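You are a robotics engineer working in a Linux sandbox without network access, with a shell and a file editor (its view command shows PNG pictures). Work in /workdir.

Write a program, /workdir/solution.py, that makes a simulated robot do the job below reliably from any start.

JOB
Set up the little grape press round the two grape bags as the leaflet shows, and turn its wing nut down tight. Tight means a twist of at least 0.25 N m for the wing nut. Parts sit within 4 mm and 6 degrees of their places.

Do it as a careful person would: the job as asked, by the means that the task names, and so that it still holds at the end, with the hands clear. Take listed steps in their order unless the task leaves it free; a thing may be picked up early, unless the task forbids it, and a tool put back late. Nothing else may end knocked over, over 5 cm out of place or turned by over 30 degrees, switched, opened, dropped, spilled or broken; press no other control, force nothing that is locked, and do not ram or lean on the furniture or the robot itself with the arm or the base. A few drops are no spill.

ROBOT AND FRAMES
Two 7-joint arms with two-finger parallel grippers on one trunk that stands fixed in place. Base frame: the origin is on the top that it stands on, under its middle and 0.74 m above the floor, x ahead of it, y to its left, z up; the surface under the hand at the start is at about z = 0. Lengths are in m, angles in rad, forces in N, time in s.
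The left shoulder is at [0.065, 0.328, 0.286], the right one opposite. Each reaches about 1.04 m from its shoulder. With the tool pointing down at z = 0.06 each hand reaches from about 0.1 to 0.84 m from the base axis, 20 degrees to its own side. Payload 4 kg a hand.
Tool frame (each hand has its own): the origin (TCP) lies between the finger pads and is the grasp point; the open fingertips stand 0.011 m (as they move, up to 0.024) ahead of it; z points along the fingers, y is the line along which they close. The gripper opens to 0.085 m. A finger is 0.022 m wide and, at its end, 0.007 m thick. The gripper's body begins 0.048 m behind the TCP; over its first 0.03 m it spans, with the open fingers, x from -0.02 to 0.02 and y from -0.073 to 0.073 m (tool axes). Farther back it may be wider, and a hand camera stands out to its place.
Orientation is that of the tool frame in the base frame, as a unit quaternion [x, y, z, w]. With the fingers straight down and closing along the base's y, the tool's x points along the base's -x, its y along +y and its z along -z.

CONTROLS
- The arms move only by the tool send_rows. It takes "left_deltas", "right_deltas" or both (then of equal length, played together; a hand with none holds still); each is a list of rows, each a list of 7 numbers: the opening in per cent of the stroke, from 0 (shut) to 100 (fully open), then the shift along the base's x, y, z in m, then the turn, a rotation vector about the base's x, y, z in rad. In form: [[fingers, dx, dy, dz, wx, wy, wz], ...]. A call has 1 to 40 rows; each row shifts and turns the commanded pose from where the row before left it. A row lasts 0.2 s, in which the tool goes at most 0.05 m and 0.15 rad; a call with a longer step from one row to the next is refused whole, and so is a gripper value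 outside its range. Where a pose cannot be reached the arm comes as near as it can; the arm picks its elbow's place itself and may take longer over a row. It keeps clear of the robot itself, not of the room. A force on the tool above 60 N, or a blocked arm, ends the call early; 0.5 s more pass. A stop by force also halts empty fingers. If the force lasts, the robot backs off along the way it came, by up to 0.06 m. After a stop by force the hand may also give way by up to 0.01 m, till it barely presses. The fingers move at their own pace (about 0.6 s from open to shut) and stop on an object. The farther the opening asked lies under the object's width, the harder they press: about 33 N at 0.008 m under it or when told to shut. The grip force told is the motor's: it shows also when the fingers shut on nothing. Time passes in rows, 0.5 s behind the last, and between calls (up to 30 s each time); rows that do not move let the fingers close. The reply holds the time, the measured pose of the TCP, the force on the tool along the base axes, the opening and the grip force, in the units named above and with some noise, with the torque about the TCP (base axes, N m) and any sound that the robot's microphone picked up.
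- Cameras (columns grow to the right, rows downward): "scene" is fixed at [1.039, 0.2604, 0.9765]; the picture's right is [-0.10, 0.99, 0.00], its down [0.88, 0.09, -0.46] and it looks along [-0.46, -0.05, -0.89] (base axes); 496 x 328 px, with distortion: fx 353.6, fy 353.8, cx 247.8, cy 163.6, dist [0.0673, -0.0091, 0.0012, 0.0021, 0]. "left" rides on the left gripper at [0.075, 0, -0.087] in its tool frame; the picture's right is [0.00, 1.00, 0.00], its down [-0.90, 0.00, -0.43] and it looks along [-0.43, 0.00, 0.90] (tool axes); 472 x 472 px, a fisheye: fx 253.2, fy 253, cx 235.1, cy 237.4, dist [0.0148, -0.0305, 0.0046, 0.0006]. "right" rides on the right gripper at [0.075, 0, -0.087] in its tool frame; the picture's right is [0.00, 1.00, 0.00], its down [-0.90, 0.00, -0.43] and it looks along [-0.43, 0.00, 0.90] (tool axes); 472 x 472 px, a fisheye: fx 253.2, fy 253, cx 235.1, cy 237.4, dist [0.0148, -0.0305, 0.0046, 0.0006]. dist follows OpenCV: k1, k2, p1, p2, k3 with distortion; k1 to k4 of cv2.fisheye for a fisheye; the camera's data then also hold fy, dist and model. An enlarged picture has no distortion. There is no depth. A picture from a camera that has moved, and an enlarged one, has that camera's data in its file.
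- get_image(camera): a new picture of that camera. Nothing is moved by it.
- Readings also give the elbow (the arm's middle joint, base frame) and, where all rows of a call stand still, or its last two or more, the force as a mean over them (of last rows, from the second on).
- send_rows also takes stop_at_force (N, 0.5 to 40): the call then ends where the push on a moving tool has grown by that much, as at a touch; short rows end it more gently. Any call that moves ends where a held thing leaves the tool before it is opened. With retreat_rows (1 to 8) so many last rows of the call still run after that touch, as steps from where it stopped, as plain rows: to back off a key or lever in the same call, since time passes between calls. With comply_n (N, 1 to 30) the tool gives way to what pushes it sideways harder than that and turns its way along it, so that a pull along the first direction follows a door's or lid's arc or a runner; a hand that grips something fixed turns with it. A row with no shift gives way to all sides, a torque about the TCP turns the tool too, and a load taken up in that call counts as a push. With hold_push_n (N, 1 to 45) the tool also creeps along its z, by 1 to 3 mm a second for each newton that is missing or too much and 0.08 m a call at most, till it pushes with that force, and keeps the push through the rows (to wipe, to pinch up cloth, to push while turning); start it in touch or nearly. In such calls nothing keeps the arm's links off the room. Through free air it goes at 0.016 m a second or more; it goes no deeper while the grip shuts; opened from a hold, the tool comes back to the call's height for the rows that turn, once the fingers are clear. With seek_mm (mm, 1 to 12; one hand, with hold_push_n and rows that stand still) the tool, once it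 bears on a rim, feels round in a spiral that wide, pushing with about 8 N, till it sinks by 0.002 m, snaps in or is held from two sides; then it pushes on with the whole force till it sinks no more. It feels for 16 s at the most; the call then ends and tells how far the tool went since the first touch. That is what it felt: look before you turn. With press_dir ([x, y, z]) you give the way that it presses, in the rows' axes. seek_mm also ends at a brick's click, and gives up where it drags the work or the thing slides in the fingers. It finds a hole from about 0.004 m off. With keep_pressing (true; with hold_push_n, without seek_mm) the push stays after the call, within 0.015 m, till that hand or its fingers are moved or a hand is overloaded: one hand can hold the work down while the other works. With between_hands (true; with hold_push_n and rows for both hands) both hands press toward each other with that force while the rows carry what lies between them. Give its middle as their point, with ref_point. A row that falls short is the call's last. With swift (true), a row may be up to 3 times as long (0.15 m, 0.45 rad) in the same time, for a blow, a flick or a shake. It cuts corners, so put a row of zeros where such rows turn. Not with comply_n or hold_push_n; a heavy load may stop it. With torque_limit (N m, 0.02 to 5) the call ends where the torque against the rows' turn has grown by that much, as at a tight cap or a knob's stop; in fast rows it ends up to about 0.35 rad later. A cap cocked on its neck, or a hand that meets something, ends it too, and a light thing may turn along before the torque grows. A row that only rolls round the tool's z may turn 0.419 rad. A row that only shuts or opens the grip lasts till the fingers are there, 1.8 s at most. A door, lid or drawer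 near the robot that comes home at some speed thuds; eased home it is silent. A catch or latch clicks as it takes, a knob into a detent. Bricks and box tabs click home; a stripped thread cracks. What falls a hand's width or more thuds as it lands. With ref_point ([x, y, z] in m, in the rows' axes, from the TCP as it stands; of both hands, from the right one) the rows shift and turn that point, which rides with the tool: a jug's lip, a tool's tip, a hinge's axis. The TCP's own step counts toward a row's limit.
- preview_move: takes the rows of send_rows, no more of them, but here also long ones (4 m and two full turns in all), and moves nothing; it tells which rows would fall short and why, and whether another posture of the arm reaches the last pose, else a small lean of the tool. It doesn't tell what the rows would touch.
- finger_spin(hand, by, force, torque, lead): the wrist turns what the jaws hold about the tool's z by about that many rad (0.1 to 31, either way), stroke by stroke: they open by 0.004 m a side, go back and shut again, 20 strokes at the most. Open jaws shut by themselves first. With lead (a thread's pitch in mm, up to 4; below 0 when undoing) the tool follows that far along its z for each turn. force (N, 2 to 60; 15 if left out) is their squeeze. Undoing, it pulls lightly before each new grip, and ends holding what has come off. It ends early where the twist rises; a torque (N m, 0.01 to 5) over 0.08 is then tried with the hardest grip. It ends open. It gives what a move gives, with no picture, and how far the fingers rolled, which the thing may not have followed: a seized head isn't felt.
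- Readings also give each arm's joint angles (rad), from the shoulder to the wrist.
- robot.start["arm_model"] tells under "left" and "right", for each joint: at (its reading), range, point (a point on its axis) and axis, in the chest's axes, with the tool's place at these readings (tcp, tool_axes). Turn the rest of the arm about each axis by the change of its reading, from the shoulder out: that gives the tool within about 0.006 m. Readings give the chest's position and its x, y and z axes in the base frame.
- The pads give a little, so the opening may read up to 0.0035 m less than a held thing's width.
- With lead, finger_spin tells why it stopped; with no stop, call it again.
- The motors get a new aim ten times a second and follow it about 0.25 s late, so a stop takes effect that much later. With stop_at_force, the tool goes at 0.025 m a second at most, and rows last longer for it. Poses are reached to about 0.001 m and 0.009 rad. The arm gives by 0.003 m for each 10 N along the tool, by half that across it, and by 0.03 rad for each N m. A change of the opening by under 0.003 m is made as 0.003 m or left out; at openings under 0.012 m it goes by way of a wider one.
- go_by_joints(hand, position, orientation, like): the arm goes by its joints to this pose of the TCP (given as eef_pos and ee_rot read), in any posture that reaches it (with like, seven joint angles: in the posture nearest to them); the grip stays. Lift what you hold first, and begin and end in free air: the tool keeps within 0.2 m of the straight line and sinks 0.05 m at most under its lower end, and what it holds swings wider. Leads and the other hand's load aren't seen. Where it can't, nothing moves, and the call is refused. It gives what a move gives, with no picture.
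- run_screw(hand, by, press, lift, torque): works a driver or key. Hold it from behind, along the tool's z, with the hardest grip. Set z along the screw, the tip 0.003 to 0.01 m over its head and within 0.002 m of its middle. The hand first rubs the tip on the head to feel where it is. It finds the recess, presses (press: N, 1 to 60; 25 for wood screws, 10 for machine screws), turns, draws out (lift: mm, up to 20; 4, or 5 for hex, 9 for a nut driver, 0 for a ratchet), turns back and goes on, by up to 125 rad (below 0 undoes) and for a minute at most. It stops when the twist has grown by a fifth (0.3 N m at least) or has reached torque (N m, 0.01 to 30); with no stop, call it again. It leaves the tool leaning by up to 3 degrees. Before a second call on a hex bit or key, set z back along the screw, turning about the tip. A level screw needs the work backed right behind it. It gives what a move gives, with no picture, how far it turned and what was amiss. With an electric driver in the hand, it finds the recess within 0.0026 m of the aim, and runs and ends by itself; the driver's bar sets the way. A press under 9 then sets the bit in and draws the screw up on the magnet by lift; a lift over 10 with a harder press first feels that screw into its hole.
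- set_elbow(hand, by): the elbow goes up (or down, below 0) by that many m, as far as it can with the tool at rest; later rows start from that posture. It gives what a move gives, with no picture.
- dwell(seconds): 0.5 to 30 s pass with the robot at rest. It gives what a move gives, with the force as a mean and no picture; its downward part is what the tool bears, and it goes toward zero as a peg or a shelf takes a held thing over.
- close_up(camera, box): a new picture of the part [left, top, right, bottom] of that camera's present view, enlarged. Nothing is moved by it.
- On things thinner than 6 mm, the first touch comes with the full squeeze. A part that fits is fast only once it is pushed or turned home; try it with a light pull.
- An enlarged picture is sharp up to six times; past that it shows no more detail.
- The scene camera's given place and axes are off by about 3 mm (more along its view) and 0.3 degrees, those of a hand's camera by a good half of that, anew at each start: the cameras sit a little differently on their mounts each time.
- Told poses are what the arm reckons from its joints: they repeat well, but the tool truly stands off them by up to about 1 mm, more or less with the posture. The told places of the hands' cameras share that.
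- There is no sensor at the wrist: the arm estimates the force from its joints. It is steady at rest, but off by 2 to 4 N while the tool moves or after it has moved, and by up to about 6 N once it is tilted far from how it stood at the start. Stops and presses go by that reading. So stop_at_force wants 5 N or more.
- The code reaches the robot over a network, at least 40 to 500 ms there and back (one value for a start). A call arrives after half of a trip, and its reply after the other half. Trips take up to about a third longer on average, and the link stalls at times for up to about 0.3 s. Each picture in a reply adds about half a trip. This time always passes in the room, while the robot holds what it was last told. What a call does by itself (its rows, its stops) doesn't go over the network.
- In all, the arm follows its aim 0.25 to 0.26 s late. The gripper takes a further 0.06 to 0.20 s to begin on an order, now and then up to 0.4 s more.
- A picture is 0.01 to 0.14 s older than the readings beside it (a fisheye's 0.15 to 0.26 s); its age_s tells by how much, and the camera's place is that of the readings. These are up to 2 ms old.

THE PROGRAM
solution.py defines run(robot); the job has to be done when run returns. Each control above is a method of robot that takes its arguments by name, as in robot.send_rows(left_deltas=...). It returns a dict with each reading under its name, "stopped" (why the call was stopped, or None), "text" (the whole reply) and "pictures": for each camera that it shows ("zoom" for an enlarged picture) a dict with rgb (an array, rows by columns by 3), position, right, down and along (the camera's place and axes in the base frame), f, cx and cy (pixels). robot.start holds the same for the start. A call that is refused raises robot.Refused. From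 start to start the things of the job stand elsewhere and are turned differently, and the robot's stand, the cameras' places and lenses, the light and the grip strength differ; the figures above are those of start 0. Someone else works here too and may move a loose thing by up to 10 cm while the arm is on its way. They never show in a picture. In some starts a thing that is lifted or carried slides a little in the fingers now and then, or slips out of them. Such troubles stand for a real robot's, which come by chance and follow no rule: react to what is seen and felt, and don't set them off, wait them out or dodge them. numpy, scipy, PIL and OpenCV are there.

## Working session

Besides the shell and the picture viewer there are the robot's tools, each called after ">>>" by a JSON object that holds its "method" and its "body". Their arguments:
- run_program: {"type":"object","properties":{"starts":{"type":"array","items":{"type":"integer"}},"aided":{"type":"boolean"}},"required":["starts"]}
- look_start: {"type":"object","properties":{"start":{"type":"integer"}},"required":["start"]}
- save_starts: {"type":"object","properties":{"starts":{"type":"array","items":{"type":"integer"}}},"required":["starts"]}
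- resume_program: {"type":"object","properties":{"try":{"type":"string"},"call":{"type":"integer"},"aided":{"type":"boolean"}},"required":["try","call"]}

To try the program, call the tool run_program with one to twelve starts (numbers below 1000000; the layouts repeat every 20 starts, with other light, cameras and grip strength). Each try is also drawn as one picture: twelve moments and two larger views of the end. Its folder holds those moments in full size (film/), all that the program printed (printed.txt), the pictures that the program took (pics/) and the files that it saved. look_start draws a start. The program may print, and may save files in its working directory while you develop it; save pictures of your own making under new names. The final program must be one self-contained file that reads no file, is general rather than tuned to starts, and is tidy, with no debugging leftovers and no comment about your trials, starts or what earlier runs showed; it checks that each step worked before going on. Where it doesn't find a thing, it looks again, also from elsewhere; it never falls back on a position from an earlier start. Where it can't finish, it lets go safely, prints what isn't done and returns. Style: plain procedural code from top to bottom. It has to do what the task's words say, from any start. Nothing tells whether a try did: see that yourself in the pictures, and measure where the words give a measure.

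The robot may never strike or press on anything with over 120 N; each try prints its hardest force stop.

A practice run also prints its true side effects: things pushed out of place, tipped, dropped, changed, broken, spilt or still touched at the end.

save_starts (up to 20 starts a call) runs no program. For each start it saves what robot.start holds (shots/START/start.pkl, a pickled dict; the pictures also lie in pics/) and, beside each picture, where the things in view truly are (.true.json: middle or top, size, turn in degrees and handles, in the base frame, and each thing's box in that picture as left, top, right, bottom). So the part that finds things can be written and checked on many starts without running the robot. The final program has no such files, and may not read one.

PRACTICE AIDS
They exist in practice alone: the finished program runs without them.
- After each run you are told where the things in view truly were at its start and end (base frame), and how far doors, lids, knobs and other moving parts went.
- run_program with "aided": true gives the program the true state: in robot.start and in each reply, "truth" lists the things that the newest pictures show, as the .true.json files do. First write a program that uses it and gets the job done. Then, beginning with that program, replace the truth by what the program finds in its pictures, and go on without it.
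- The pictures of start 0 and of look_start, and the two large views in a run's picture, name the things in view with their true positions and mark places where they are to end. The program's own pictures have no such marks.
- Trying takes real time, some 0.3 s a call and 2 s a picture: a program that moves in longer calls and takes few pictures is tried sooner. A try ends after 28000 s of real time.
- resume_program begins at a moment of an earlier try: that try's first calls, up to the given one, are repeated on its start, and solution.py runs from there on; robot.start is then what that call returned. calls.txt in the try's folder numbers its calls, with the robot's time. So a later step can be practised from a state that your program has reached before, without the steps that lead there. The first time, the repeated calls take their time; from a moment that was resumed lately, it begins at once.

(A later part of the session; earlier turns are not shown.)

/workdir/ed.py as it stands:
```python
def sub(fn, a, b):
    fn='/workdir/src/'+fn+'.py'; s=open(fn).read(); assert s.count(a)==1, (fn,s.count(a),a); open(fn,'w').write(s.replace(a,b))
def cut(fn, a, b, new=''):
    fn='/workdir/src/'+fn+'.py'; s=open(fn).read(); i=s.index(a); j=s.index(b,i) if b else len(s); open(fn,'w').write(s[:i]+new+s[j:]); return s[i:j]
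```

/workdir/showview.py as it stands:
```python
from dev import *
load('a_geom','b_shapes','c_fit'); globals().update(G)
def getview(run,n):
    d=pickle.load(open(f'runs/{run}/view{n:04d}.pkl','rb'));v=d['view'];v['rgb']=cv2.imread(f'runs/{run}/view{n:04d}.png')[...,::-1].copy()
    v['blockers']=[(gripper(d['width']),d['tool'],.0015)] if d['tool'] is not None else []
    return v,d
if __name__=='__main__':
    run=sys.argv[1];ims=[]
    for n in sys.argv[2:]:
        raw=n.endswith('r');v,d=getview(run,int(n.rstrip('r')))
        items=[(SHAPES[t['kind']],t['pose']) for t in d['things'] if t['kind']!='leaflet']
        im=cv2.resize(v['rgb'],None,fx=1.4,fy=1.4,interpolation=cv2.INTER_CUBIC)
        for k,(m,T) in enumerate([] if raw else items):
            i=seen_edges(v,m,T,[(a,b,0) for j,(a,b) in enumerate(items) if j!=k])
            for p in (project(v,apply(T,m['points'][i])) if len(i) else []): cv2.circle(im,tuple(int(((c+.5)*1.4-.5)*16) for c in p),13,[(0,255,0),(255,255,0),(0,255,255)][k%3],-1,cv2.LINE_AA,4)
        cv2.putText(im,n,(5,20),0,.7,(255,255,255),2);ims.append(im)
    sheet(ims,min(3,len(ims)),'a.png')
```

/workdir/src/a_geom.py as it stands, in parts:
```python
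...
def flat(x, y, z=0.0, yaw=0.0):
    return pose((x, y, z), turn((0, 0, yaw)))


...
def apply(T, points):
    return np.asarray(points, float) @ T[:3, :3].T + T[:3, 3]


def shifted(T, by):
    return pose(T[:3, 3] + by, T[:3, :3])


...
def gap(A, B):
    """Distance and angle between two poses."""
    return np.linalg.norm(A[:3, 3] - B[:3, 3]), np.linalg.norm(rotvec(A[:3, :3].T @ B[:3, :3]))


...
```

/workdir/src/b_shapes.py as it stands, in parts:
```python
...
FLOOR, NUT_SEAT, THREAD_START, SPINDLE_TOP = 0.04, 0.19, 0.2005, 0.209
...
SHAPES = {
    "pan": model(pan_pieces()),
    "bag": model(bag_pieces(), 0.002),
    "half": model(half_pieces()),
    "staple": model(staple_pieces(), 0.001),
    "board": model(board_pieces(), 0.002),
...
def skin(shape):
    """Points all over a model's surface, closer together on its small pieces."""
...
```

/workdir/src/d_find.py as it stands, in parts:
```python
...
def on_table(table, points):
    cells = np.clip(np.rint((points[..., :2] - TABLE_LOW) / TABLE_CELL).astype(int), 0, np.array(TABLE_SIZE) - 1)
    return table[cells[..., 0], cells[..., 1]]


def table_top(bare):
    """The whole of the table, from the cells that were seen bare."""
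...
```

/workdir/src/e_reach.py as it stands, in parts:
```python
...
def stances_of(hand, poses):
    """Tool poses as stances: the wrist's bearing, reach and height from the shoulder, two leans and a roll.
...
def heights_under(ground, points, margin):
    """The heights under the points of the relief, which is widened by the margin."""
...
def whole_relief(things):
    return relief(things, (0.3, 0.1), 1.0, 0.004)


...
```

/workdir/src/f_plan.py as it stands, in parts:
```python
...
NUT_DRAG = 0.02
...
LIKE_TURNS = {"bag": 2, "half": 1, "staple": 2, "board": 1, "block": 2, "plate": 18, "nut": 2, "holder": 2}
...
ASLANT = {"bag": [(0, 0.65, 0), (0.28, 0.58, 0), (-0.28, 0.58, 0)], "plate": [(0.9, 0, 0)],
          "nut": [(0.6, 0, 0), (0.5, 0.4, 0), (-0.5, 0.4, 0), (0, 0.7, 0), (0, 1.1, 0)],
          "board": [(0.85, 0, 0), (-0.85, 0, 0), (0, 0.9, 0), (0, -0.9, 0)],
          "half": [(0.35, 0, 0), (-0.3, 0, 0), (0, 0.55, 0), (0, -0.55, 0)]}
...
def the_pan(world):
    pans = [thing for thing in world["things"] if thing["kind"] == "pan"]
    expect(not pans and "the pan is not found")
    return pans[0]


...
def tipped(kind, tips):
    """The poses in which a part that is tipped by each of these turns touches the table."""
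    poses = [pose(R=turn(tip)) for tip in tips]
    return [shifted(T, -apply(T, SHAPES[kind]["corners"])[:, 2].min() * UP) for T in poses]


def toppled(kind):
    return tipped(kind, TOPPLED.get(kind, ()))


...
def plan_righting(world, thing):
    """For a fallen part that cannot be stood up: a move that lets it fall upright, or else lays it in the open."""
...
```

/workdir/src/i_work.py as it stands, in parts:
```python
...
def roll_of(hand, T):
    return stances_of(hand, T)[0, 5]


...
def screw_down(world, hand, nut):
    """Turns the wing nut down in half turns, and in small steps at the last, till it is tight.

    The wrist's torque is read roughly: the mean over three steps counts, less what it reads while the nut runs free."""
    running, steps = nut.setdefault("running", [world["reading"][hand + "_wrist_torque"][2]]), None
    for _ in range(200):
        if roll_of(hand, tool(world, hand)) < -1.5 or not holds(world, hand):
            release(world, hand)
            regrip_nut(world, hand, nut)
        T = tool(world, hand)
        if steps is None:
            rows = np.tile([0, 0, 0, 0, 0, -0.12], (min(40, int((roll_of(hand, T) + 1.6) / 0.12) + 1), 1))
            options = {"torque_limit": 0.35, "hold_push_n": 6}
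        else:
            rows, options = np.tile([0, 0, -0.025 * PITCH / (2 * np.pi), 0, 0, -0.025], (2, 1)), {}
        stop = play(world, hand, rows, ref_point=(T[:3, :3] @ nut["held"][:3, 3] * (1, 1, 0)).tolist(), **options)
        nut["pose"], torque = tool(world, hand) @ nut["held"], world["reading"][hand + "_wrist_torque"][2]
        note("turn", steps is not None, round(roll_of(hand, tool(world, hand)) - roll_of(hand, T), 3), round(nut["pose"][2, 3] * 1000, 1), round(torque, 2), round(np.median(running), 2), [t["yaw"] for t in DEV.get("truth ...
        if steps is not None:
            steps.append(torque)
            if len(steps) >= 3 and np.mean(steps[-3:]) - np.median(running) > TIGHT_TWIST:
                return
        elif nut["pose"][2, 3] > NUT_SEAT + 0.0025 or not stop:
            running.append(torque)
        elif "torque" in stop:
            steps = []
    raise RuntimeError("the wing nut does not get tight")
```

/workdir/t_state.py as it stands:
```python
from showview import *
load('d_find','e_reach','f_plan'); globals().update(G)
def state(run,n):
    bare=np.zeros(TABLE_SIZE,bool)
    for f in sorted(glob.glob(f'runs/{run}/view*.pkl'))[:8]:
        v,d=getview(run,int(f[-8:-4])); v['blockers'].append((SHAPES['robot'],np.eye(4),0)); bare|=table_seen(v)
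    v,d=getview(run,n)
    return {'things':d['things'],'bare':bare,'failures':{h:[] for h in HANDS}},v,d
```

```bash
cd /workdir && python - <<'E'
from ed import *
sub('i_work','''    for _ in range(200):
        if roll_of''','''    for _ in range(400):
        if roll_of''')
sub('i_work','''            rows = np.tile([0, 0, 0, 0, 0, -0.12], (min(40, int((roll_of(hand, T) + 1.6) / 0.12) + 1), 1))
''','''            stride = 0.12 if nut["pose"][2, 3] > NUT_SEAT + 0.0015 else 0.07
            rows = np.tile([0, 0, 0, 0, 0, -stride], (min(40, int((roll_of(hand, T) + 1.6) / stride) + 1), 1))
''')
E
cat > t_right.py <<'E'
from t_state import *
world,v,d=state(sys.argv[1],int(sys.argv[2])); rng=np.random.default_rng(int(sys.argv[3]))
pan=the_pan(world)['pose']
for kind in sys.argv[4:]:
  for n,rest in enumerate(toppled(kind)+(tipped(kind,[(np.pi,0,0)]) if kind=='half' else [])):
    for rep in range(3):
        thing=[t for t in world['things'] if t['kind']==kind][0]; old=dict(thing)
        others=[t for t in world['things'] if t is not thing]; ground=whole_relief(others)
        while True:
            spot=np.r_[pan[:2,3]+rng.uniform(-.3,.3,2),0]
            T=flat(*spot,rng.uniform(0,6.28))@shifted(rest,-apply(rest,SHAPES[kind]['middle'])*(1,1,0))
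            P=apply(T,skin(SHAPES[kind]))
            if heights_under(ground,P,.004).max()==0 and on_table(table_top(world['bare']),P).all(): break
        thing.update(pose=T,astray=True); t0=time.time()
        p=plan_righting(world,thing)
        if p:
            s=[stances_of(p['hand'],X)[0] for X in (T@p['take'],p['stop']@p['grip'])]
            print(kind,n,spot[:2].round(2),'%.0fs'%(time.time()-t0),p['hand'],'cost %.1f w %.3f open %.3f run %.2f skew %.2f'%(p['cost'],p['width'],p['opening'],p['run_in'],gap(p['take'],p['grip'])[1]),'leans',[round(np.degrees(np.hypot(*x[3:5]))) for x in s],'tilt',round(np.degrees(np.arccos(p['stop'][2,2]))),'drop %.3f'%apply(p['stop'],SHAPES[kind]['corners'])[:,2].min(),flush=True)
        else: print(kind,n,spot[:2].round(2),'%.0fs'%(time.time()-t0),None,flush=True)
        thing.clear(); thing.update(old)
E
(timeout 550 python t_right.py 037_start160 40 0 bag nut plate > v/r1.txt 2>&1 &  timeout 550 python t_right.py 037_start160 40 1 board half > v/r2.txt 2>&1; wait); cat v/r1.txt v/r2.txt
```

```text
bag 0 [0.19 0.27] 7s right cost 10.7 w 0.050 open 0.080 run 0.00 skew 0.30 leans [39, 58] tilt 37 drop 0.000
bag 0 [0.17 0.37] 1s right cost 4.0 w 0.050 open 0.062 run 0.00 skew 0.00 leans [54, 54] tilt 37 drop 0.000
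bag 0 [0.18 0.24] 1s right cost 3.1 w 0.050 open 0.070 run 0.00 skew 0.00 leans [36, 58] tilt 37 drop 0.000
nut 0 [0.36 0.36] 1s left cost 3.0 w 0.028 open 0.048 run 0.00 skew 0.00 leans [36, 58] tilt 63 drop 0.000
nut 0 [0.61 0.12] 2s left cost 3.5 w 0.028 open 0.048 run 0.00 skew 0.00 leans [0, 56] tilt 34 drop 0.000
nut 0 [0.12 0.09] 1s right cost 3.5 w 0.028 open 0.048 run 0.00 skew 0.00 leans [0, 56] tilt 34 drop 0.000
nut 1 [0.64 0.35] 3s left cost 1.7 w 0.034 open 0.054 run 0.00 skew 0.00 leans [0, 0] tilt 180 drop 0.000
nut 1 [0.52 0.29] 3s left cost 0.0 w 0.034 open 0.054 run 0.00 skew 0.00 leans [0, 0] tilt 180 drop 0.000
nut 1 [ 0.43 -0.08] 3s right cost 0.0 w 0.034 open 0.054 run 0.00 skew 0.00 leans [0, 0] tilt 180 drop 0.000
plate 0 [0.23 0.27] 68s None
plate 0 [0.16 0.17] 74s None
plate 0 [0.17 0.21] 60s None
board 0 [0.69 0.3 ] 15s None
board 0 [0.63 0.39] 13s None
board 0 [0.24 0.25] 16s None
half 0 [0.5  0.43] 6s left cost 13.7 w 0.011 open 0.041 run 0.03 skew 0.30 leans [55, 23] tilt 32 drop 0.000
half 0 [0.6  0.42] 6s left cost 14.4 w 0.011 open 0.041 run 0.03 skew 0.30 leans [45, 32] tilt 32 drop 0.000
half 0 [0.45 0.39] 1s left cost 7.5 w 0.011 open 0.041 run 0.03 skew 0.00 leans [54, 26] tilt 20 drop 0.000
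half 1 [0.54 0.44] 1s left cost 4.1 w 0.008 open 0.038 run 0.00 skew 0.00 leans [26, 49] tilt 17 drop 0.000
half 1 [0.42 0.34] 1s left cost 4.1 w 0.008 open 0.038 run 0.00 skew 0.00 leans [26, 49] tilt 17 drop 0.000
half 1 [0.51 0.42] 1s left cost 3.9 w 0.008 open 0.038 run 0.00 skew 0.00 leans [26, 49] tilt 17 drop 0.000
half 2 [0.69 0.35] 4s left cost 5.0 w 0.008 open 0.038 run 0.00 skew 0.00 leans [42, 49] tilt 90 drop 0.000
half 2 [0.24 0.12] 6s right cost 4.6 w 0.008 open 0.038 run 0.00 skew 0.00 leans [48, 43] tilt 90 drop 0.000
half 2 [0.69 0.16] 4s left cost 4.6 w 0.008 open 0.038 run 0.00 skew 0.00 leans [42, 49] tilt 90 drop 0.000
```

```bash
cd /workdir && ls && wc -l src/*.py && ls bak
```

```text
bak
build.py
dev.py
ed.py
lint.py
model_fit.pkl
mont.py
n.sh
pics
runs
shots
showview.py
solution.py
src
start0
stats.sh
t_126.py
t_160.py
t_blk.py
t_cal.py
t_cal2.py
t_chk.py
t_col.py
t_dbg.py
t_drag.py
t_drops.py
t_err.py
t_find.py
t_grip.py
t_grip2.py
t_lay.py
t_leaf.py
t_load.py
t_loc.py
t_lying.py
t_lying2.py
t_model.py
t_obl.py
t_panfit.py
t_plan.py
t_pocket.py
t_pole.py
t_reach.py
t_review.py
t_right.py
t_s2.py
t_search.py
t_slide.py
t_staple.py
t_state.py
t_stfit.py
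t_sy.py
t_yaw.py
v
   160 src/a_geom.py
   165 src/b_shapes.py
   163 src/c_fit.py
   171 src/d_find.py
   212 src/e_reach.py
   344 src/f_plan.py
   132 src/g_move.py
   256 src/h_look.py
   189 src/hh_search.py
   247 src/i_work.py
   217 src/j_job.py
    59 src/x_basic.py
     4 src/x_c1.py
    18 src/x_c2.py
    49 src/x_chaos.py
    59 src/x_dev.py
    21 src/x_elbow.py
    24 src/x_explore.py
    44 src/x_nut.py
    42 src/x_param.py
    24 src/x_pocket.py
    33 src/x_probe.py
    31 src/x_run.py
    17 src/x_survey.py
    39 src/x_twist.py
  2720 total
final_1.py
final_2.py
src_a
src_b
src_c
src_d
src_e
src_f
src_g
src_h
src_i
src_j
src_k
src_l
```

```bash
cd /workdir && cat src/a_geom.py src/b_shapes.py
```

```text
"""Sets up the little grape press round its two bags, and turns the wing nut down tight.

The hands' cameras find the parts by colour and outline, and solid models of the parts are fitted to the edges in the
pictures. Step by step, as the leaflet shows, a part is picked up, sighted in the fingers together with the press,
lowered by feel and looked at in its place. A part that was moved or has fallen is searched for and taken up again.
"""
import functools
import itertools

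import cv2
import numpy as np
from scipy.spatial.transform import Rotation, Slerp

UP = np.array([0.0, 0.0, 1.0])
HANDS = ("left", "right")
CONTRAST = np.array([[0.33, 1.0, 0.0], [0.33, -1.0, -1.0], [0.33, 0.0, 1.0]], np.float32)


# ---------------------------------------------------------------- poses

def unit(v):
    v = np.asarray(v, float)
    return v / (np.linalg.norm(v, axis=-1, keepdims=True) + 1e-12)


def turn(vec):
    """Rotation matrix of a rotation vector."""
    return cv2.Rodrigues(np.asarray(vec, float))[0]


def rotvec(R):
    return Rotation.from_matrix(R).as_rotvec()


def pose(p=(0, 0, 0), R=np.eye(3)):
    T = np.eye(4)
    T[:3, :3], T[:3, 3] = R, p
    return T


def flat(x, y, z=0.0, yaw=0.0):
    return pose((x, y, z), turn((0, 0, yaw)))


def inv(T):
    return pose(-T[:3, :3].T @ T[:3, 3], T[:3, :3].T)


def apply(T, points):
    return np.asarray(points, float) @ T[:3, :3].T + T[:3, 3]


def shifted(T, by):
    return pose(T[:3, 3] + by, T[:3, :3])


def twisted(T, twist, about):
    """T shifted by twist[:3] and turned by twist[3:] about a point."""
    R = turn(twist[3:])
    return pose(about + twist[:3] + R @ (T[:3, 3] - about), R @ T[:3, :3])


def yaw_of(T):
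    return np.arctan2(T[1, 0], T[0, 0])


def wrap(angle, period=2 * np.pi):
    return (angle + period / 2) % period - period / 2


def gap(A, B):
    """Distance and angle between two poses."""
    return np.linalg.norm(A[:3, 3] - B[:3, 3]), np.linalg.norm(rotvec(A[:3, :3].T @ B[:3, :3]))


# ---------------------------------------------------------------- solids

def loft(rings, colour, solid=True, edges=True):
    """A piece stretched over rings of equally many corners: its faces, edges and corners."""
    V = np.array(rings, float)
    caps = [unit(np.cross(r - r.mean(0), np.roll(r, -1, 0) - r.mean(0)).sum(0)) for r in (V[0], V[-1])]
    if caps[1] @ (V[-1].mean(0) - V[0].mean(0)) < 0:
        return loft(V[:, ::-1], colour, solid, edges)
    W = np.roll(V, -1, 1)
    side = unit(np.cross(W[1:] - V[:-1], V[1:] - W[:-1]))
    faces = np.concatenate([np.broadcast_to(-caps[0], V[:1].shape), side, np.broadcast_to(caps[1], V[:1].shape)])
    lines = np.concatenate([np.stack([V, W, faces[:-1], faces[1:]], 2).reshape(-1, 4, 3),
                            np.stack([V[:-1], V[1:], side, np.roll(side, 1, 1)], 2).reshape(-1, 4, 3)])
    corners = V.reshape(-1, 3)
    normals = np.concatenate([[-caps[0], caps[1]], side.reshape(-1, 3)])
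    return {"corners": corners, "normals": normals, "offsets": (corners @ normals.T).max(0), "colour": colour,
            "solid": solid, "rings": V, "lines": lines if edges else lines[:0], "middle": corners.mean(0),
            "radius": np.linalg.norm(corners - corners.mean(0), axis=1).max()}


def prism(outline, z0, z1, colour, place=np.eye(4), **options):
    rings = [apply(place, np.c_[outline, np.broadcast_to(z, len(outline))]) for z in (z0, z1)]
    return loft(rings, colour, **options)


def rectangle(x0, x1, y0, y1):
    return np.array([[x0, y0], [x1, y0], [x1, y1], [x0, y1]])


def arc(radius, a0, a1, count):
    a = np.linspace(a0, a1, count)
    return radius * np.c_[np.cos(a), np.sin(a)]


def circle(radius, count=24, at=(0, 0)):
    return arc(radius, 0, 2 * np.pi, count + 1)[:-1] + at


def bore(outline, z):
    """The rim of a hole in a face that looks up."""
    piece = prism(outline, z - 1e-4, z, None, solid=False)
    top = piece["lines"][len(outline):2 * len(outline)].copy()
    top[:, 2] = unit(UP + 0.02 * top[:, 2])
    return dict(piece, lines=top, hole=True)


def model(pieces, spacing=0.003):
    """Pieces joined to a model, with points sampled along their edges."""
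    lines = np.concatenate([p["lines"] for p in pieces])
    owner = np.concatenate([np.full(len(p["lines"]), i) for i, p in enumerate(pieces)])
    bend = np.array([-1 if p.get("smooth") else 2 if p.get("hole") else 0.6 for p in pieces])
    crease = (lines[:, 2] * lines[:, 3]).sum(1) < bend[owner]
    counts = np.maximum(1, np.round(np.linalg.norm(lines[:, 1] - lines[:, 0], axis=1) / spacing)).astype(int)
    line = np.repeat(np.arange(len(lines)), counts)
    part = np.concatenate([(np.arange(n) + 0.5) / n for n in counts] + [np.zeros(0)])
    corners = np.concatenate([p["corners"] for p in pieces])
    middle = (corners.min(0) + corners.max(0)) / 2
    return {"pieces": pieces, "line": line, "part": part, "owner": owner[line], "crease": crease[line],
            "points": lines[line, 0] + part[:, None] * (lines[line, 1] - lines[line, 0]),
            "runs": unit(lines[line, 1] - lines[line, 0]), "faces": lines[line, 2:],
            "corners": corners, "middle": middle, "radius": np.linalg.norm(corners - middle, axis=1).max()}


def hidden(points, eye, blockers):
    """Which points lie behind a solid of the blockers (model, pose, growth), seen from the eye."""
    out = np.zeros(len(points), bool)
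    for shape, T, growth in blockers:
        back = inv(T)
        e = apply(back, eye)
        rays = apply(back, points) - e
        length = np.linalg.norm(rays, axis=1)
        rays /= length[:, None]
        for piece in shape["pieces"]:
            if not piece["solid"]:
                continue
            to = piece["middle"] - e
            near = np.flatnonzero(~out & (to @ to - (rays @ to) ** 2 < (piece["radius"] + abs(growth)) ** 2))
            if len(near):
                slope = rays[near] @ piece["normals"].T
                cross = (piece["offsets"] + growth - piece["normals"] @ e) / np.where(slope == 0, 1e-12, slope)
                enter = np.where(slope < 0, cross, 0).max(1)
                leave = np.where(slope >= 0, cross, 9).min(1)
                out[near] = enter < np.minimum(leave, length[near] - 0.0005)
    return out


# ---------------------------------------------------------------- the parts and the gripper

FLOOR, NUT_SEAT, THREAD_START, SPINDLE_TOP = 0.04, 0.19, 0.2005, 0.209
EYE = np.array([0.0852, 0.011, 0.086])
PIN_LENGTH = 0.027
SLOTS = (0.042, -0.042)
STROKE = 0.085
POSTS = np.array([[-0.04, 0], [0.06, 0.33], [0.06, -0.33]])
LEAFLET_FACE = pose((0, -0.0965, 0), turn((np.pi / 3, 0, 0)))


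def pan_pieces():
    south = -np.pi / 2
    outer = np.r_[[[0.0178, -0.135]], arc(0.11, south + 0.162, south + 2 * np.pi - 0.162, 48), [[-0.0178, -0.135]]]
    inner = np.r_[[[-0.014, -0.135]], arc(0.1042, south + 2 * np.pi - 0.134, south + 0.134, 48), [[0.014, -0.135]]]
    foot, top = np.repeat([0.044, 0.037], 50), np.repeat([0.0536, 0.0546], 50)
    pieces = [prism(np.r_[outer, inner], foot, top, "red", solid=False),
              prism(circle(0.107), 0.03, FLOOR, "red", edges=False),
              prism(rectangle(-0.016, 0.016, -0.134, -0.1), 0.03, FLOOR, "red", edges=False),
              loft([np.c_[circle(r, 16), np.full(16, z)] for r, z in
                    ((0.007, FLOOR), (0.007, SPINDLE_TOP - 0.004), (0.005, SPINDLE_TOP))], "pale")]
    for side in (1, -1):
        pieces += [prism(rectangle(0.077, 0.083, -0.0048, 0.0048), FLOOR, 0.048, "red", flat(0, 0, 0, side * a))
                   for a in np.radians([40, 90, 140])]
        pieces.append(prism(rectangle(side * 0.064, side * 0.078, -0.0022, 0.0022), FLOOR, 0.0437, "red"))
    return pieces


def half_pieces():
    pieces = [prism(rectangle(0.065, 0.0732, -0.009, 0.009), 0, 0.1, "wood", flat(0, 0, 0, a))
              for a in np.linspace(0.1873, np.pi - 0.1873, 10)]
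    hoop = np.r_[arc(0.0754, 0.045, np.pi - 0.045, 25), arc(0.072, np.pi - 0.045, 0.045, 25)]
    pieces += [prism(hoop, z, z + 0.014, "dark", solid=False) for z in (0.012, 0.0723)]
    for side in (1, -1):
        at = (side * EYE[0], EYE[1])
        pieces += [prism(circle(0.007, 16, at), 0.064, EYE[2], "dark"), bore(circle(0.0036, 16, at), EYE[2])]
    return pieces


def bag_pieces():
    oval = np.sign(circle(1)) * np.abs(circle(1)) ** 0.773
    bag = loft([np.c_[oval * (a, b), np.full(24, z)] for a, b, z in
                ((0.037, 0.0166, 0), (0.0437, 0.0199, 0.007), (0.046, 0.0208, 0.025), (0.0437, 0.0199, 0.044),
                 (0.037, 0.017, 0.05))], "purple")
    return [dict(bag, smooth=True)]


def staple_pieces():
    core = np.repeat(rectangle(-0.0034, 0.0034, -0.0154, 0.0154), 4, 0)
    rounding = np.concatenate([arc(0.0015, a, a + np.pi / 2, 4) for a in np.pi * np.array([1, 1.5, 0, 0.5])])
    head = loft([np.c_[core + share * rounding, np.full(16, PIN_LENGTH + z)] for share, z in
                 ((0.3, 0), (0.75, 0.0005), (1, 0.0015), (1, 0.0285), (0.75, 0.0295), (0.3, 0.03))], "yellow")
    pins = [loft([np.c_[circle(r, 16, (0, y)), np.full(16, z)] for r, z in
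                  ((0.0008, 0), (0.003, 0.004), (0.003, PIN_LENGTH))], "pale") for y in (EYE[1], -EYE[1])]
    return [dict(piece, smooth=True) for piece in (head, *pins)]


def holder_pieces():
    holes = [bore(circle(0.0036, 16, (x + pin, 0)), 0.029) for x in SLOTS for pin in (EYE[1], -EYE[1])]
    return [prism(rectangle(-0.075, 0.075, -0.025, 0.025), 0, 0.029, "wood"), *holes]


def board_pieces():
    outline = np.r_[arc(0.063, 0.031, np.pi - 0.031, 25), rectangle(-0.009, 0.009, 0.002, 0.009)[[0, 3, 2, 1]]]
    return [prism(outline, 0, 0.012, "wood"), prism(rectangle(-0.043, 0.043, 0.019, 0.039), 0.012, 0.03, "wood")]


def nut_pieces():
    wing = np.array([[0.015, 0.0075], [0.0457, 0.0154], [0.0478, 0.0308], [0.0364, 0.0326], [0.015, 0.0225]])
    wings = [loft([np.c_[side * wing[:, 0], np.full(5, y), wing[:, 1]] for y in (-0.0058, 0.0058)], "red")
             for side in (1, -1)]
    return [prism(circle(0.017, 32), 0, 0.028, "red"), bore(circle(0.0073), 0.028), *wings]


def leaflet_pieces():
    rungs = np.linspace(0, 0.305, 7)
    pieces = [prism(rectangle(-0.21, 0.21, a, b), -0.002, 0, "pale", LEAFLET_FACE) for a, b in zip(rungs, rungs[1:])]
    drawings = [(x, y, 0.025) for x in (-0.154, -0.052, 0.05, 0.152) for y in (0.125, 0.217)]
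    for x, y, r in drawings + [(-0.156, 0.022, 0.018), (-0.026, 0.047, 0.028), (0.127, 0.052, 0.03)]:
        pieces.append(prism(circle(r, 10, (x, y)), 0, 0.001, "print", LEAFLET_FACE, solid=False, edges=False))
    return pieces


SHAPES = {
    "pan": model(pan_pieces()),
    "bag": model(bag_pieces(), 0.002),
    "half": model(half_pieces()),
    "staple": model(staple_pieces(), 0.001),
    "board": model(board_pieces(), 0.002),
    "block": model([prism(rectangle(-0.045, 0.045, -0.011, 0.011), 0, 0.022, "wood")], 0.002),
    "plate": model([prism(circle(0.044, 48), 0, 0.006, "dark"), prism(circle(0.018, 32), 0.006, 0.026, "dark"),
                    bore(circle(0.0076), 0.026)], 0.002),
    "nut": model(nut_pieces(), 0.002),
    "holder": model(holder_pieces()),
    "leaflet": model(leaflet_pieces(), 0.01),
    "robot": model([prism(circle(0.047), 0, 0.045, None), prism(rectangle(-0.11, 0.03, -0.035, 0.035), 0, 0.125, None),
                    prism(circle(0.04, 12, POSTS[0]), 0, 1.0, None),
                    *[prism(circle(0.056, 12, post), 0, 0.78, None) for post in POSTS[1:]]], 1.0),
}


def linkage(width):
    """The angle of the finger links, and how far the finger tips stand ahead of the TCP, at an opening."""
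    angle = np.arcsin((width / 2 - 0.0057) / 0.0575)
    return angle, 0.0575 * np.cos(angle) - 0.0331


def link_piece(a, b, radius, half_a, half_b):
    """A gripper link between two joints (y, z), half_a and half_b wide along the tool's x."""
    along = unit(np.subtract(b, a)) * radius
    out = np.array([along[1], -along[0]])
    outline = np.array([a - along + out / 2, a + out, b + out, b + along + out / 2,
                        b + along - out / 2, b - out, a - out, a - along - out / 2])
    halves = np.array([half_a, half_a, half_b, half_b, half_b, half_b, half_a, half_a])
    return loft([np.c_[s * halves, outline] for s in (-1, 1)], "dark")


@functools.lru_cache(maxsize=None)
def gripper_at(millimetres):
    y = millimetres / 2000
    angle, tip = linkage(2 * y)
    knuckle = np.array([y + 0.0075, tip - 0.0445])
    heel = knuckle + (0.018, -0.0065)
    crank = np.array([0.0306, -0.0836])
    crank_end = crank + 0.0318 * np.array([np.cos(0.57 - angle), np.sin(0.57 - angle)])
    back = rectangle(y + 0.007, y + 0.013, tip - 0.04, tip - 0.0065)
    bridge = np.array([[y + 0.007, tip - 0.038], [y + 0.013, tip - 0.038], heel + 0.004, heel + (0.004, -0.005),
                       knuckle - 0.005])
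    pieces = [loft([np.c_[rectangle(-a, a, -b, b), np.full(4, z)] for a, b, z in
                    ((0.012, 0.021, -0.049), (0.026, 0.043, -0.083), (0.034, 0.038, -0.105))], "dark"),
              prism(circle(0.039, 12), -0.17, -0.105, "dark"), prism(circle(0.046, 12), -0.3, -0.17, "dark"),
              prism(rectangle(-0.054, -0.03, -0.018, 0.018), -0.124, -0.085, "dark"),
              prism(rectangle(0.04, 0.1, -0.016, 0.016), -0.13, -0.085, "dark", solid=False),
              prism(rectangle(0.03, 0.08, -0.046, 0.046), -0.17, -0.14, "dark")]
    for side in (np.array([1, 1]), np.array([-1, 1])):
        pad = rectangle(y, y + 0.007, tip - 0.0375, tip)
        pieces += [loft([np.c_[np.full(len(shape), x), shape * side] for x in (-half, half)], "dark")
                   for shape, half in ((pad, 0.011), (back, 0.0075), (bridge, 0.0075))]
        pieces += [link_piece(side * (0.0132, -0.0776), side * knuckle, 0.006, 0.0195, 0.0135),
                   link_piece(side * crank_end, side * heel, 0.006, 0.0135, 0.0135),
                   link_piece(side * crank, side * crank_end, 0.009, 0.006, 0.006)]
    return model(pieces, 1.0)


def gripper(width):
    return gripper_at(int(round(1000 * np.clip(width, 0, STROKE))))


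def skin(shape):
    """Points all over a model's surface, closer together on its small pieces."""
    if "skin" not in shape:
        points = [shape["corners"]]
        for piece in shape["pieces"]:
            step = np.clip(piece["radius"] / 10, 0.002, 0.009)
            for a, b in piece["lines"][:, :2]:
                points.append(np.linspace(a, b, int(np.linalg.norm(b - a) / step) + 2))
            if piece["solid"]:
                low, high = piece["corners"].min(0), piece["corners"].max(0)
                grid = np.stack(np.meshgrid(*map(np.arange, low, high, [1.5 * step] * 3)), -1).reshape(-1, 3)
                depth = (piece["offsets"] - grid @ piece["normals"].T).min(1)
                points.append(grid[(depth >= 0) & (depth < 1.5 * step)])
        shape["skin"] = np.concatenate(points)
    return shape["skin"]
```

```bash
cd /workdir && cat src/f_plan.py
```

```text
# ---------------------------------------------------------------- where the parts go, and how to hold them

# the wing nut drags the upper blocks round a little as it bites, so they are laid that much against its way
NUT_DRAG = 0.02
STEPS = (("bag", [flat(0, y, FLOOR) for y in (0.03, -0.03)]),
         ("half", [flat(0, 0, FLOOR, yaw) for yaw in (0, np.pi)]),
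         ("staple", [flat(x, 0, FLOOR + EYE[2] - PIN_LENGTH) for x in (EYE[0], -EYE[0])]),
         ("board", [flat(0, 0, FLOOR + 0.05, yaw) for yaw in (0, np.pi)]),
         ("block", [flat(x, 0, FLOOR + 0.08, np.pi / 2) for x in (0.029, -0.029)]),
         ("block", [flat(0, 0, 0, NUT_DRAG) @ flat(0, y, FLOOR + 0.102) for y in (0.029, -0.029)]),
         ("plate", [flat(0, 0, FLOOR + 0.124)]),
         ("nut", [flat(0, 0, THREAD_START)]))
LIKE_TURNS = {"bag": 2, "half": 1, "staple": 2, "board": 1, "block": 2, "plate": 18, "nut": 2, "holder": 2}
# the turns by which a part that has fallen may have come to lie
TOPPLED = {"staple": [(0, np.pi / 2, 0), (np.pi / 2, 0, 0)], "bag": [(np.pi / 2, 0, 0)],
           "half": [(np.pi / 2, 0, 0), (-np.pi / 2, 0, 0)], "board": [(np.pi, 0, 0)], "plate": [(np.pi, 0, 0)],
           "nut": [(np.pi / 2, 0, 0), (np.pi, 0, 0)]}
# the turns from which a part that is let go on the table falls upright
ASLANT = {"bag": [(0, 0.65, 0), (0.28, 0.58, 0), (-0.28, 0.58, 0)], "plate": [(0.9, 0, 0)],
          "nut": [(0.6, 0, 0), (0.5, 0.4, 0), (-0.5, 0.4, 0), (0, 0.7, 0), (0, 1.1, 0)],
          "board": [(0.85, 0, 0), (-0.85, 0, 0), (0, 0.9, 0), (0, -0.9, 0)],
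          "half": [(0.35, 0, 0), (-0.3, 0, 0), (0, 0.55, 0), (0, -0.55, 0)]}
RELEASE = 0.006


def expect(trouble):
    if trouble:
        raise RuntimeError(trouble)


def succeeds(world, tries, action, *arguments):
    """Tries an action so many times. Returns whether it went well."""
    for _ in range(tries):
        try:
            action(world, *arguments)
            return True
        except (RuntimeError, ValueError, LookupError, cv2.error, world["robot"].Refused) as trouble:
            print("Trouble:", trouble)
            note("TROUBLE", str(trouble)[:200], "" if isinstance(trouble, RuntimeError) else "CRASH " + __import__("traceback").format_exc(), world["busy"] and tool(world, world["busy"])[:3, 3])
    return False


def the_pan(world):
    pans = [thing for thing in world["things"] if thing["kind"] == "pan"]
    expect(not pans and "the pan is not found")
    return pans[0]


def free_places(world, step):
    taken = [thing["seat"] for thing in world["things"] if thing.get("step") == step]
    return [(seat, place) for seat, place in enumerate(STEPS[step][1]) if seat not in taken]


def open_steps(world):
    return [step for step in range(len(STEPS)) if free_places(world, step)]


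def middle_of(thing):
    return apply(thing["pose"], SHAPES[thing["kind"]]["middle"])


def distance(thing, other):
    return np.linalg.norm(middle_of(thing) - middle_of(other))


def side_pinches(kind, upright):
    """Where a part can be pinched from its sides: middle, bearing of the closing line, width and cost."""
    if kind == "half":
        slats = np.pi / 2 + 0.1537 * np.arange(-9, 10, 2)
        top, foot = ([((0.0702 * np.cos(a), 0.0702 * np.sin(a), z), a, 0.0105, 3 * abs(a - np.pi / 2)) for a in slats]
                     for z in (0.092, 0.008))
        ends = [((0.0691 * np.cos(a), 0.0691 * np.sin(a), z), a, 0.0082, 2)
                for a in slats[[0, -1]] for z in (0.038, 0.046)]
        return top[2:-2] if upright else top + foot + ends
    if kind == "plate":
        return [((0, 0, 0.016), a, 0.036, 0) for a in np.radians(np.arange(0, 180, 15))]
    if kind == "staple":
        high = [((x, 0, 0.038), np.pi / 2, 0.034, 1000 * abs(x)) for x in (0.006, -0.006, 0.0075, -0.0075)]
        faces = [((0, y, 0.053), 0, 0.0098, 4) for y in (0.008, -0.008)]
        return [((0, 0, 0.047), np.pi / 2, 0.034, 0)] + ([] if upright else high + faces)
    y, z, width, offsets = {"bag": (0, 0.029, 0.0416, (0, 0.012, 0.019, 0.025)), "nut": (0, 0.016, 0.034, (0,)),
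                            "board": (0.029, 0.021, 0.02, (0, 0.012, 0.016, 0.02, 0.024)),
                            "block": (0, 0.011, 0.022, (0, 0.012, 0.018, 0.023, 0.028))}[kind]
    return [((x, y, z), np.pi / 2, width, (x / 0.025) ** 2) for x in {*offsets, *np.negative(offsets)}]


def face_pinches(kind):
    """Where a part that has fallen can be pinched by its top and its underside, and how thick it is there."""
    board = [*arc(0.056, 0.25, np.pi - 0.25, 7), (0.028, 0.008), (-0.028, 0.008)]
    return {"bag": ([(x, 0) for x in (0, 0.014, -0.014, 0.026, -0.026)], 0.05), "board": (board, 0.012),
            "nut": ([(0, 0.009), (0, -0.009)], 0.028), "plate": (circle(0.037, 12), 0.006)}.get(kind, ((), 0))


@functools.lru_cache(maxsize=None)
def grips_of(kind, upright, skew=0.0):
    """Tool poses in the part's frame, with their widths and costs; with a skew they lean across the closing line."""
    pinches = [(flat(*middle, bearing + np.pi / 2), *rest) for middle, bearing, *rest in side_pinches(kind, upright)]
    spots, height = face_pinches(kind)
    pinches += [(pose((*spot, height / 2), turn((np.pi / 2, 0, 0))), height, 0) for spot in spots if not upright]
    grips = []
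    for (frame, width, cost), flip, tilt, depth in itertools.product(
            pinches, (0, np.pi), np.radians(np.arange(-180, 180, 6)), (0.01, 0.007, 0.004, 0.001)):
        R = turn((0, 0, flip)) @ turn((0, tilt, 0)) @ DOWN @ turn((skew, 0, 0))
        grips.append((frame @ pose((depth - linkage(width)[1]) * R[:, 2], R), width,
                      cost + (0.01 - depth) ** 2 / 0.007 ** 2))
    return tuple(map(np.array, zip(*grips)))


def is_upright(thing):
    return bool(thing["pose"][2, 2] > 0.7)


def turned_round(T, count):
    return [T @ flat(0, 0, 0, 2 * np.pi * k / count) for k in range(count)]


def alike(kind, T):
    """All poses in which the part fills the same place."""
    return turned_round(T, LIKE_TURNS[kind])


def effort(world, hand, poses, most_lean=1.05):
    """A cost for tool poses: for strain, for lean, and for being like one at which the hand has failed."""
    stances = stances_of(hand, poses)
    lean, load = np.hypot(stances[:, 3], stances[:, 4]), strain(stances)
    failures = sum((np.linalg.norm(poses[:, :3, 3] - T[:3, 3], axis=1) < 0.05)
                   & (np.einsum("nij,ij->n", poses[:, :3, :3], T[:3, :3]) > 2.85) for T in world["failures"][hand])
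    return np.where((load <= 1) & (lean <= most_lean), 3 * load ** 2 + 2 * lean ** 2 + 3 * failures, np.inf)


def fingers_at(T, held_width, width):
    """Points of the gripper opened to a width, its tips as far forward as they are on the held thing."""
    return apply(T, skin(gripper(width)) + (linkage(held_width)[1] - linkage(width)[1]) * UP)


def closeness(thing, points):
    """A cost for the room that the points have round a thing, also under it; endless where they have none."""
    shape, points = SHAPES[thing["kind"]], apply(inv(thing["pose"]), points)
    points = points[np.linalg.norm(points - shape["middle"], axis=1) < shape["radius"] + 0.01]
    room = min((points @ piece["normals"].T - piece["offsets"]).max(1).min(initial=1)
               for piece in shape["pieces"] if piece["solid"])
    return min((price for margin, price in MARGINS if room >= margin), default=np.inf)


def arm_has_room(hand, poses, ground, posts):
    """Whether the arm and the wrist clear everything, and the hand's body the robot's own posts."""
    body = skin(gripper(STROKE))
    arm = np.concatenate([riding(poses, body[body[:, 2] < -0.17]), arm_points(hand, stances_of(hand, poses))], 1)
    palm = riding(poses, body[body[:, 2] < -0.06])
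    return min(headroom(ground, arm, 0.024).min(), headroom(posts, palm, 0.024).min()) > 0.015


def plan_move(world, thing, targets, most_lean=1.05, skew=0.0):
    """The best hand, grip and target, out of (pose, cost) pairs, to carry a thing there; None if there is none.

    With a skew the hand takes the thing leaning across its closing line, and the thing rolls square in the grip.
    The fingers come down from above, or, to get under a fallen thing, along their length at the last."""
    grips, widths, costs = grips_of(thing["kind"], is_upright(thing))
    takes = grips_of(thing["kind"], is_upright(thing), skew)[0]
    others, picks = [t for t in world["things"] if t is not thing], thing["pose"] @ takes
    whole, posts = whole_relief(others), whole_relief([])
    with_it, without = (relief(some, thing["pose"][:3, 3], 0.3, 0.001) for some in (others + [thing], others))
    there = relief(others, targets[0][0][:3, 3], 0.3, 0.001)

    def on_the_way(i, opening, run_in):
        points = fingers_at(picks[i], widths[i], opening)
        cost = tightness(with_it, points - run_in * picks[i][:3, 2])
        for back in np.arange(0, run_in, 0.01):
            nearer = points - back * picks[i][:3, 2]
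            cost = cost if np.isinf(cost) else max(cost, 1 + tightness(without, nearer), 1 + closeness(thing, nearer))
        return cost

    @functools.lru_cache(maxsize=None)
    def at_pick(i):
        shut = tightness(without, fingers_at(picks[i], widths[i], widths[i]))
        ways = itertools.product(widths[i] + np.array([0.02, 0.012, 0.03, 0.007]),
                                 (0,) if is_upright(thing) else (0, 0.03))
        return min((shut if np.isinf(shut) else max(shut, on_the_way(i, *way)), *way) for way in ways)

    @functools.lru_cache(maxsize=None)
    def at_target(k, i):
        T = targets[k][0] @ grips[i]
        return tightness(there, np.concatenate([fingers_at(T, widths[i], widths[i] + more) for more in (0, RELEASE)]))

    options, best = [], None
    for hand in HANDS:
        so_far = costs + effort(world, hand, picks) + 20 * abs(skew)
        some = np.flatnonzero(np.isfinite(so_far))
        for k, (target, price) in enumerate(targets if len(some) else ()):
            total = so_far[some] + price + effort(world, hand, target @ grips[some], most_lean)
            options += [(c, hand, k, i) for c, i in zip(total, some) if np.isfinite(c)]
    for cost, hand, k, i in sorted(options):
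        limit = best["cost"] if best else np.inf
        if cost >= limit:
            break
        if cost + at_pick(i)[0] < limit and cost + at_pick(i)[0] + at_target(k, i) < limit and arm_has_room(
                hand, np.array([picks[i], targets[k][0] @ grips[i]]), whole, posts):
            best = {"cost": cost + at_pick(i)[0] + at_target(k, i), "hand": hand, "thing": thing, "take": takes[i],
                    "grip": grips[i], "width": widths[i], "opening": at_pick(i)[1], "run_in": at_pick(i)[2],
                    "choice": k}
    return best


def cheapest(plans):
    return min(filter(None, plans), key=lambda plan: plan["cost"], default=None)


def free_spots(world, thing):
    """Places on the table with room for a part and for the fingers round it, the handiest first."""
    ground = whole_relief([t for t in world["things"] if t is not thing])
    grid = ground_grid(ground["low"], ground["cell"], ground[0].shape)
    bare = cv2.morphologyEx(on_table(world["bare"], grid).astype(np.uint8), cv2.MORPH_CLOSE, np.ones((5, 5)))
    room = cv2.distanceTransform(bare * (ground[0] == 0), cv2.DIST_L2, 5) * ground["cell"]
    room -= SHAPES[thing["kind"]]["radius"]
    awkward = np.min([np.abs(np.linalg.norm(grid[..., :2] - at[:2], axis=2) - 0.45) for at in SHOULDERS.values()], 0)
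    awkward += 4 * np.maximum(0.28 - from_posts(grid), 0)
    far = np.linalg.norm(grid - the_pan(world)["pose"][:3, 3], axis=2)
    merit, spots = np.where(room > 0.01, np.minimum(room, 0.05) - awkward / 5 - far / 20, -np.inf), []
    while len(spots) < 4 and np.isfinite(merit.max()):
        spots.append(grid[np.unravel_index(merit.argmax(), merit.shape)])
        merit[np.linalg.norm(grid - spots[-1], axis=2) < 0.1] = -np.inf
    return spots


def tipped(kind, tips):
    """The poses in which a part that is tipped by each of these turns touches the table."""
    poses = [pose(R=turn(tip)) for tip in tips]
    return [shifted(T, -apply(T, SHAPES[kind]["corners"])[:, 2].min() * UP) for T in poses]


def toppled(kind):
    return tipped(kind, TOPPLED.get(kind, ()))


def over_spot(kind, spot, poses):
    """The poses with the part's middle over a spot, each turned every way."""
    return [flat(*spot, yaw) @ shifted(T, -apply(T, SHAPES[kind]["middle"]) * (1, 1, 0))
            for T in poses for yaw in np.radians(np.arange(0, 360, 30))]


def rests_at(kind, spot):
    """Poses in which a part is put down at a spot; a staple has to lie."""
    lying = [T for rest in toppled(kind) for T in alike(kind, rest)]
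    return over_spot(kind, spot, lying if kind == "staple" else [np.eye(4)])


def plan_stop(world, thing, stops, skews=(0, 0.17, 0.3)):
    """The best move of a thing to one of the stops on the table, which are (pose, cost) pairs."""
    for skew in skews if stops else ():
        plan = cheapest(plan_move(world, thing, stops, skew=either) for either in {skew, -skew})
        if plan:
            return dict(plan, stop=stops[plan["choice"]][0])
    return None


def plan_righting(world, thing):
    """For a fallen part that cannot be stood up: a move that lets it fall upright, or else lays it in the open."""
    kind = thing["kind"]
    if is_upright(thing) or kind not in ASLANT:
        return None
    aslant, lying = ([T for rest in rests for T in turned_round(rest, min(12, LIKE_TURNS[kind]))]
                     for rests in (tipped(kind, ASLANT[kind]), toppled(kind)))
    spots = sorted(free_spots(world, thing), key=lambda spot: np.linalg.norm(spot - middle_of(thing)) < 0.1)
    for poses, spot in itertools.product((aslant, lying), spots[:2]):
        stops = [(shifted(T, drop * UP), 300 * drop) for T in over_spot(kind, spot, poses) for drop in (0, 0.008)]
        plan = plan_stop(world, thing, stops, (0, 0.3, 0.6))
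        if plan:
            return plan
    return None


def plan_removal(world, things):
    """The move of the first of the things that can be taken to a free spot, well away from where it is."""
    for thing in things:
        spots = sorted(free_spots(world, thing), key=lambda spot: np.linalg.norm(spot - middle_of(thing)) < 0.15)
        plans = (plan_stop(world, thing, [(T, 0) for T in rests_at(thing["kind"], spot)]) for spot in spots[:2])
        plan = next(filter(None, plans), None) or plan_righting(world, thing)
        if plan:
            return plan
    return None


def plan_transfer(world, loose, targets):
    """The next move that brings one of the loose parts of a kind to a target, at once or by way of the table."""
    kind = loose[0]["kind"]
    most_lean = 0.01 if kind == "nut" else 1.05
    ready = [thing for thing in loose if is_upright(thing) or kind == "staple"]
    plan = cheapest(plan_move(world, thing, targets, most_lean) for thing in ready)
    for thing in loose:
        rest = dict(world, things=[t for t in world["things"] if t is not thing])
        for spot in () if plan else free_spots(world, thing):
            onward = [(T, plan_move(rest, dict(thing, pose=T), targets, most_lean)) for T in rests_at(kind, spot)]
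            plan = plan_stop(world, thing, [(T, move["cost"]) for T, move in onward if move])
            if plan:
                break
    return plan


def free_slots(world):
    """The poses in which a staple stands in the free holes of the holder."""
    holders, staples = ([t["pose"] for t in world["things"] if t["kind"] == kind] for kind in ("holder", "staple"))
    slots = [T @ flat(x, 0, 0.004, yaw) for T in holders for x in SLOTS for yaw in (np.pi / 2, -np.pi / 2)]
    return [slot for slot in slots if all(gap(slot, T)[0] > 0.02 for T in staples)]


def plan_part(world, loose, targets):
    """The next move towards a target.

    Where there is none, a fallen part is first righted (a staple in its holder), or a neighbour is taken away."""
    first, slots = loose[0], free_slots(world)
    plan = plan_transfer(world, loose, targets) or plan_righting(world, first)
    if not plan and slots and first["kind"] == "staple" and not is_upright(first):
        plan = plan_transfer(world, [first], [(T, 0) for T in slots])
        if plan and "stop" not in plan:
            plan["stop"] = slots[plan["choice"]]
    near = [t for t in world["things"] if t["kind"] in dict(STEPS) and t["kind"] != "staple" and "step" not in t
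            and 0 < distance(t, first) < 0.07 + SHAPES[first["kind"]]["radius"] + SHAPES[t["kind"]]["radius"] / 2]
    return plan or plan_removal(world, sorted(near, key=lambda t: distance(t, first)))


def plan_drag(world, thing):
    """Hand, tool pose and shift by which the shut fingertips draw a part out into the open; None if they cannot."""
    others = [t for t in world["things"] if t is not thing]
    ground, whole, posts = relief(others, middle_of(thing), 0.3, 0.001), whole_relief(others), whole_relief([])
    body, table = apply(thing["pose"], skin(SHAPES[thing["kind"]])), table_top(world["bare"])
    top = body[body[:, 2] > body[:, 2].max() - 0.002].mean(0)

    def crowding(shift):
        way = body + np.linspace(0.15, 1, 8)[:, None, None] * shift
        return (~on_table(table, way)).mean() + sum((heights_under(ground, way, margin) > way[..., 2]).mean() / margin
                                                    for margin in (0.001, 0.008, 0.03))

    shift, options = min(np.c_[circle(0.06), np.zeros(24)], key=crowding), []
    for yaw, tilt in itertools.product(np.radians(np.arange(0, 360, 15)), (0, 0.3, -0.3, 0.55, -0.55)):
        T = pose(top, turn(yaw * UP) @ turn((0, tilt, 0)) @ DOWN) @ pose((-0.011 * np.sign(tilt), 0, -linkage(0)[1]))
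        poses = np.array([shifted(T, share * shift) for share in (0, 0.5, 1)])
        room = tightness(ground, riding(poses, skin(gripper(0))).reshape(-1, 3))
        options += [(room + effort(world, hand, poses).max(), hand, poses) for hand in HANDS]
    for cost, hand, poses in sorted(options, key=lambda option: option[0]):
        if np.isfinite(cost) and arm_has_room(hand, poses, whole, posts):
            return hand, poses[0], shift
    return None
```

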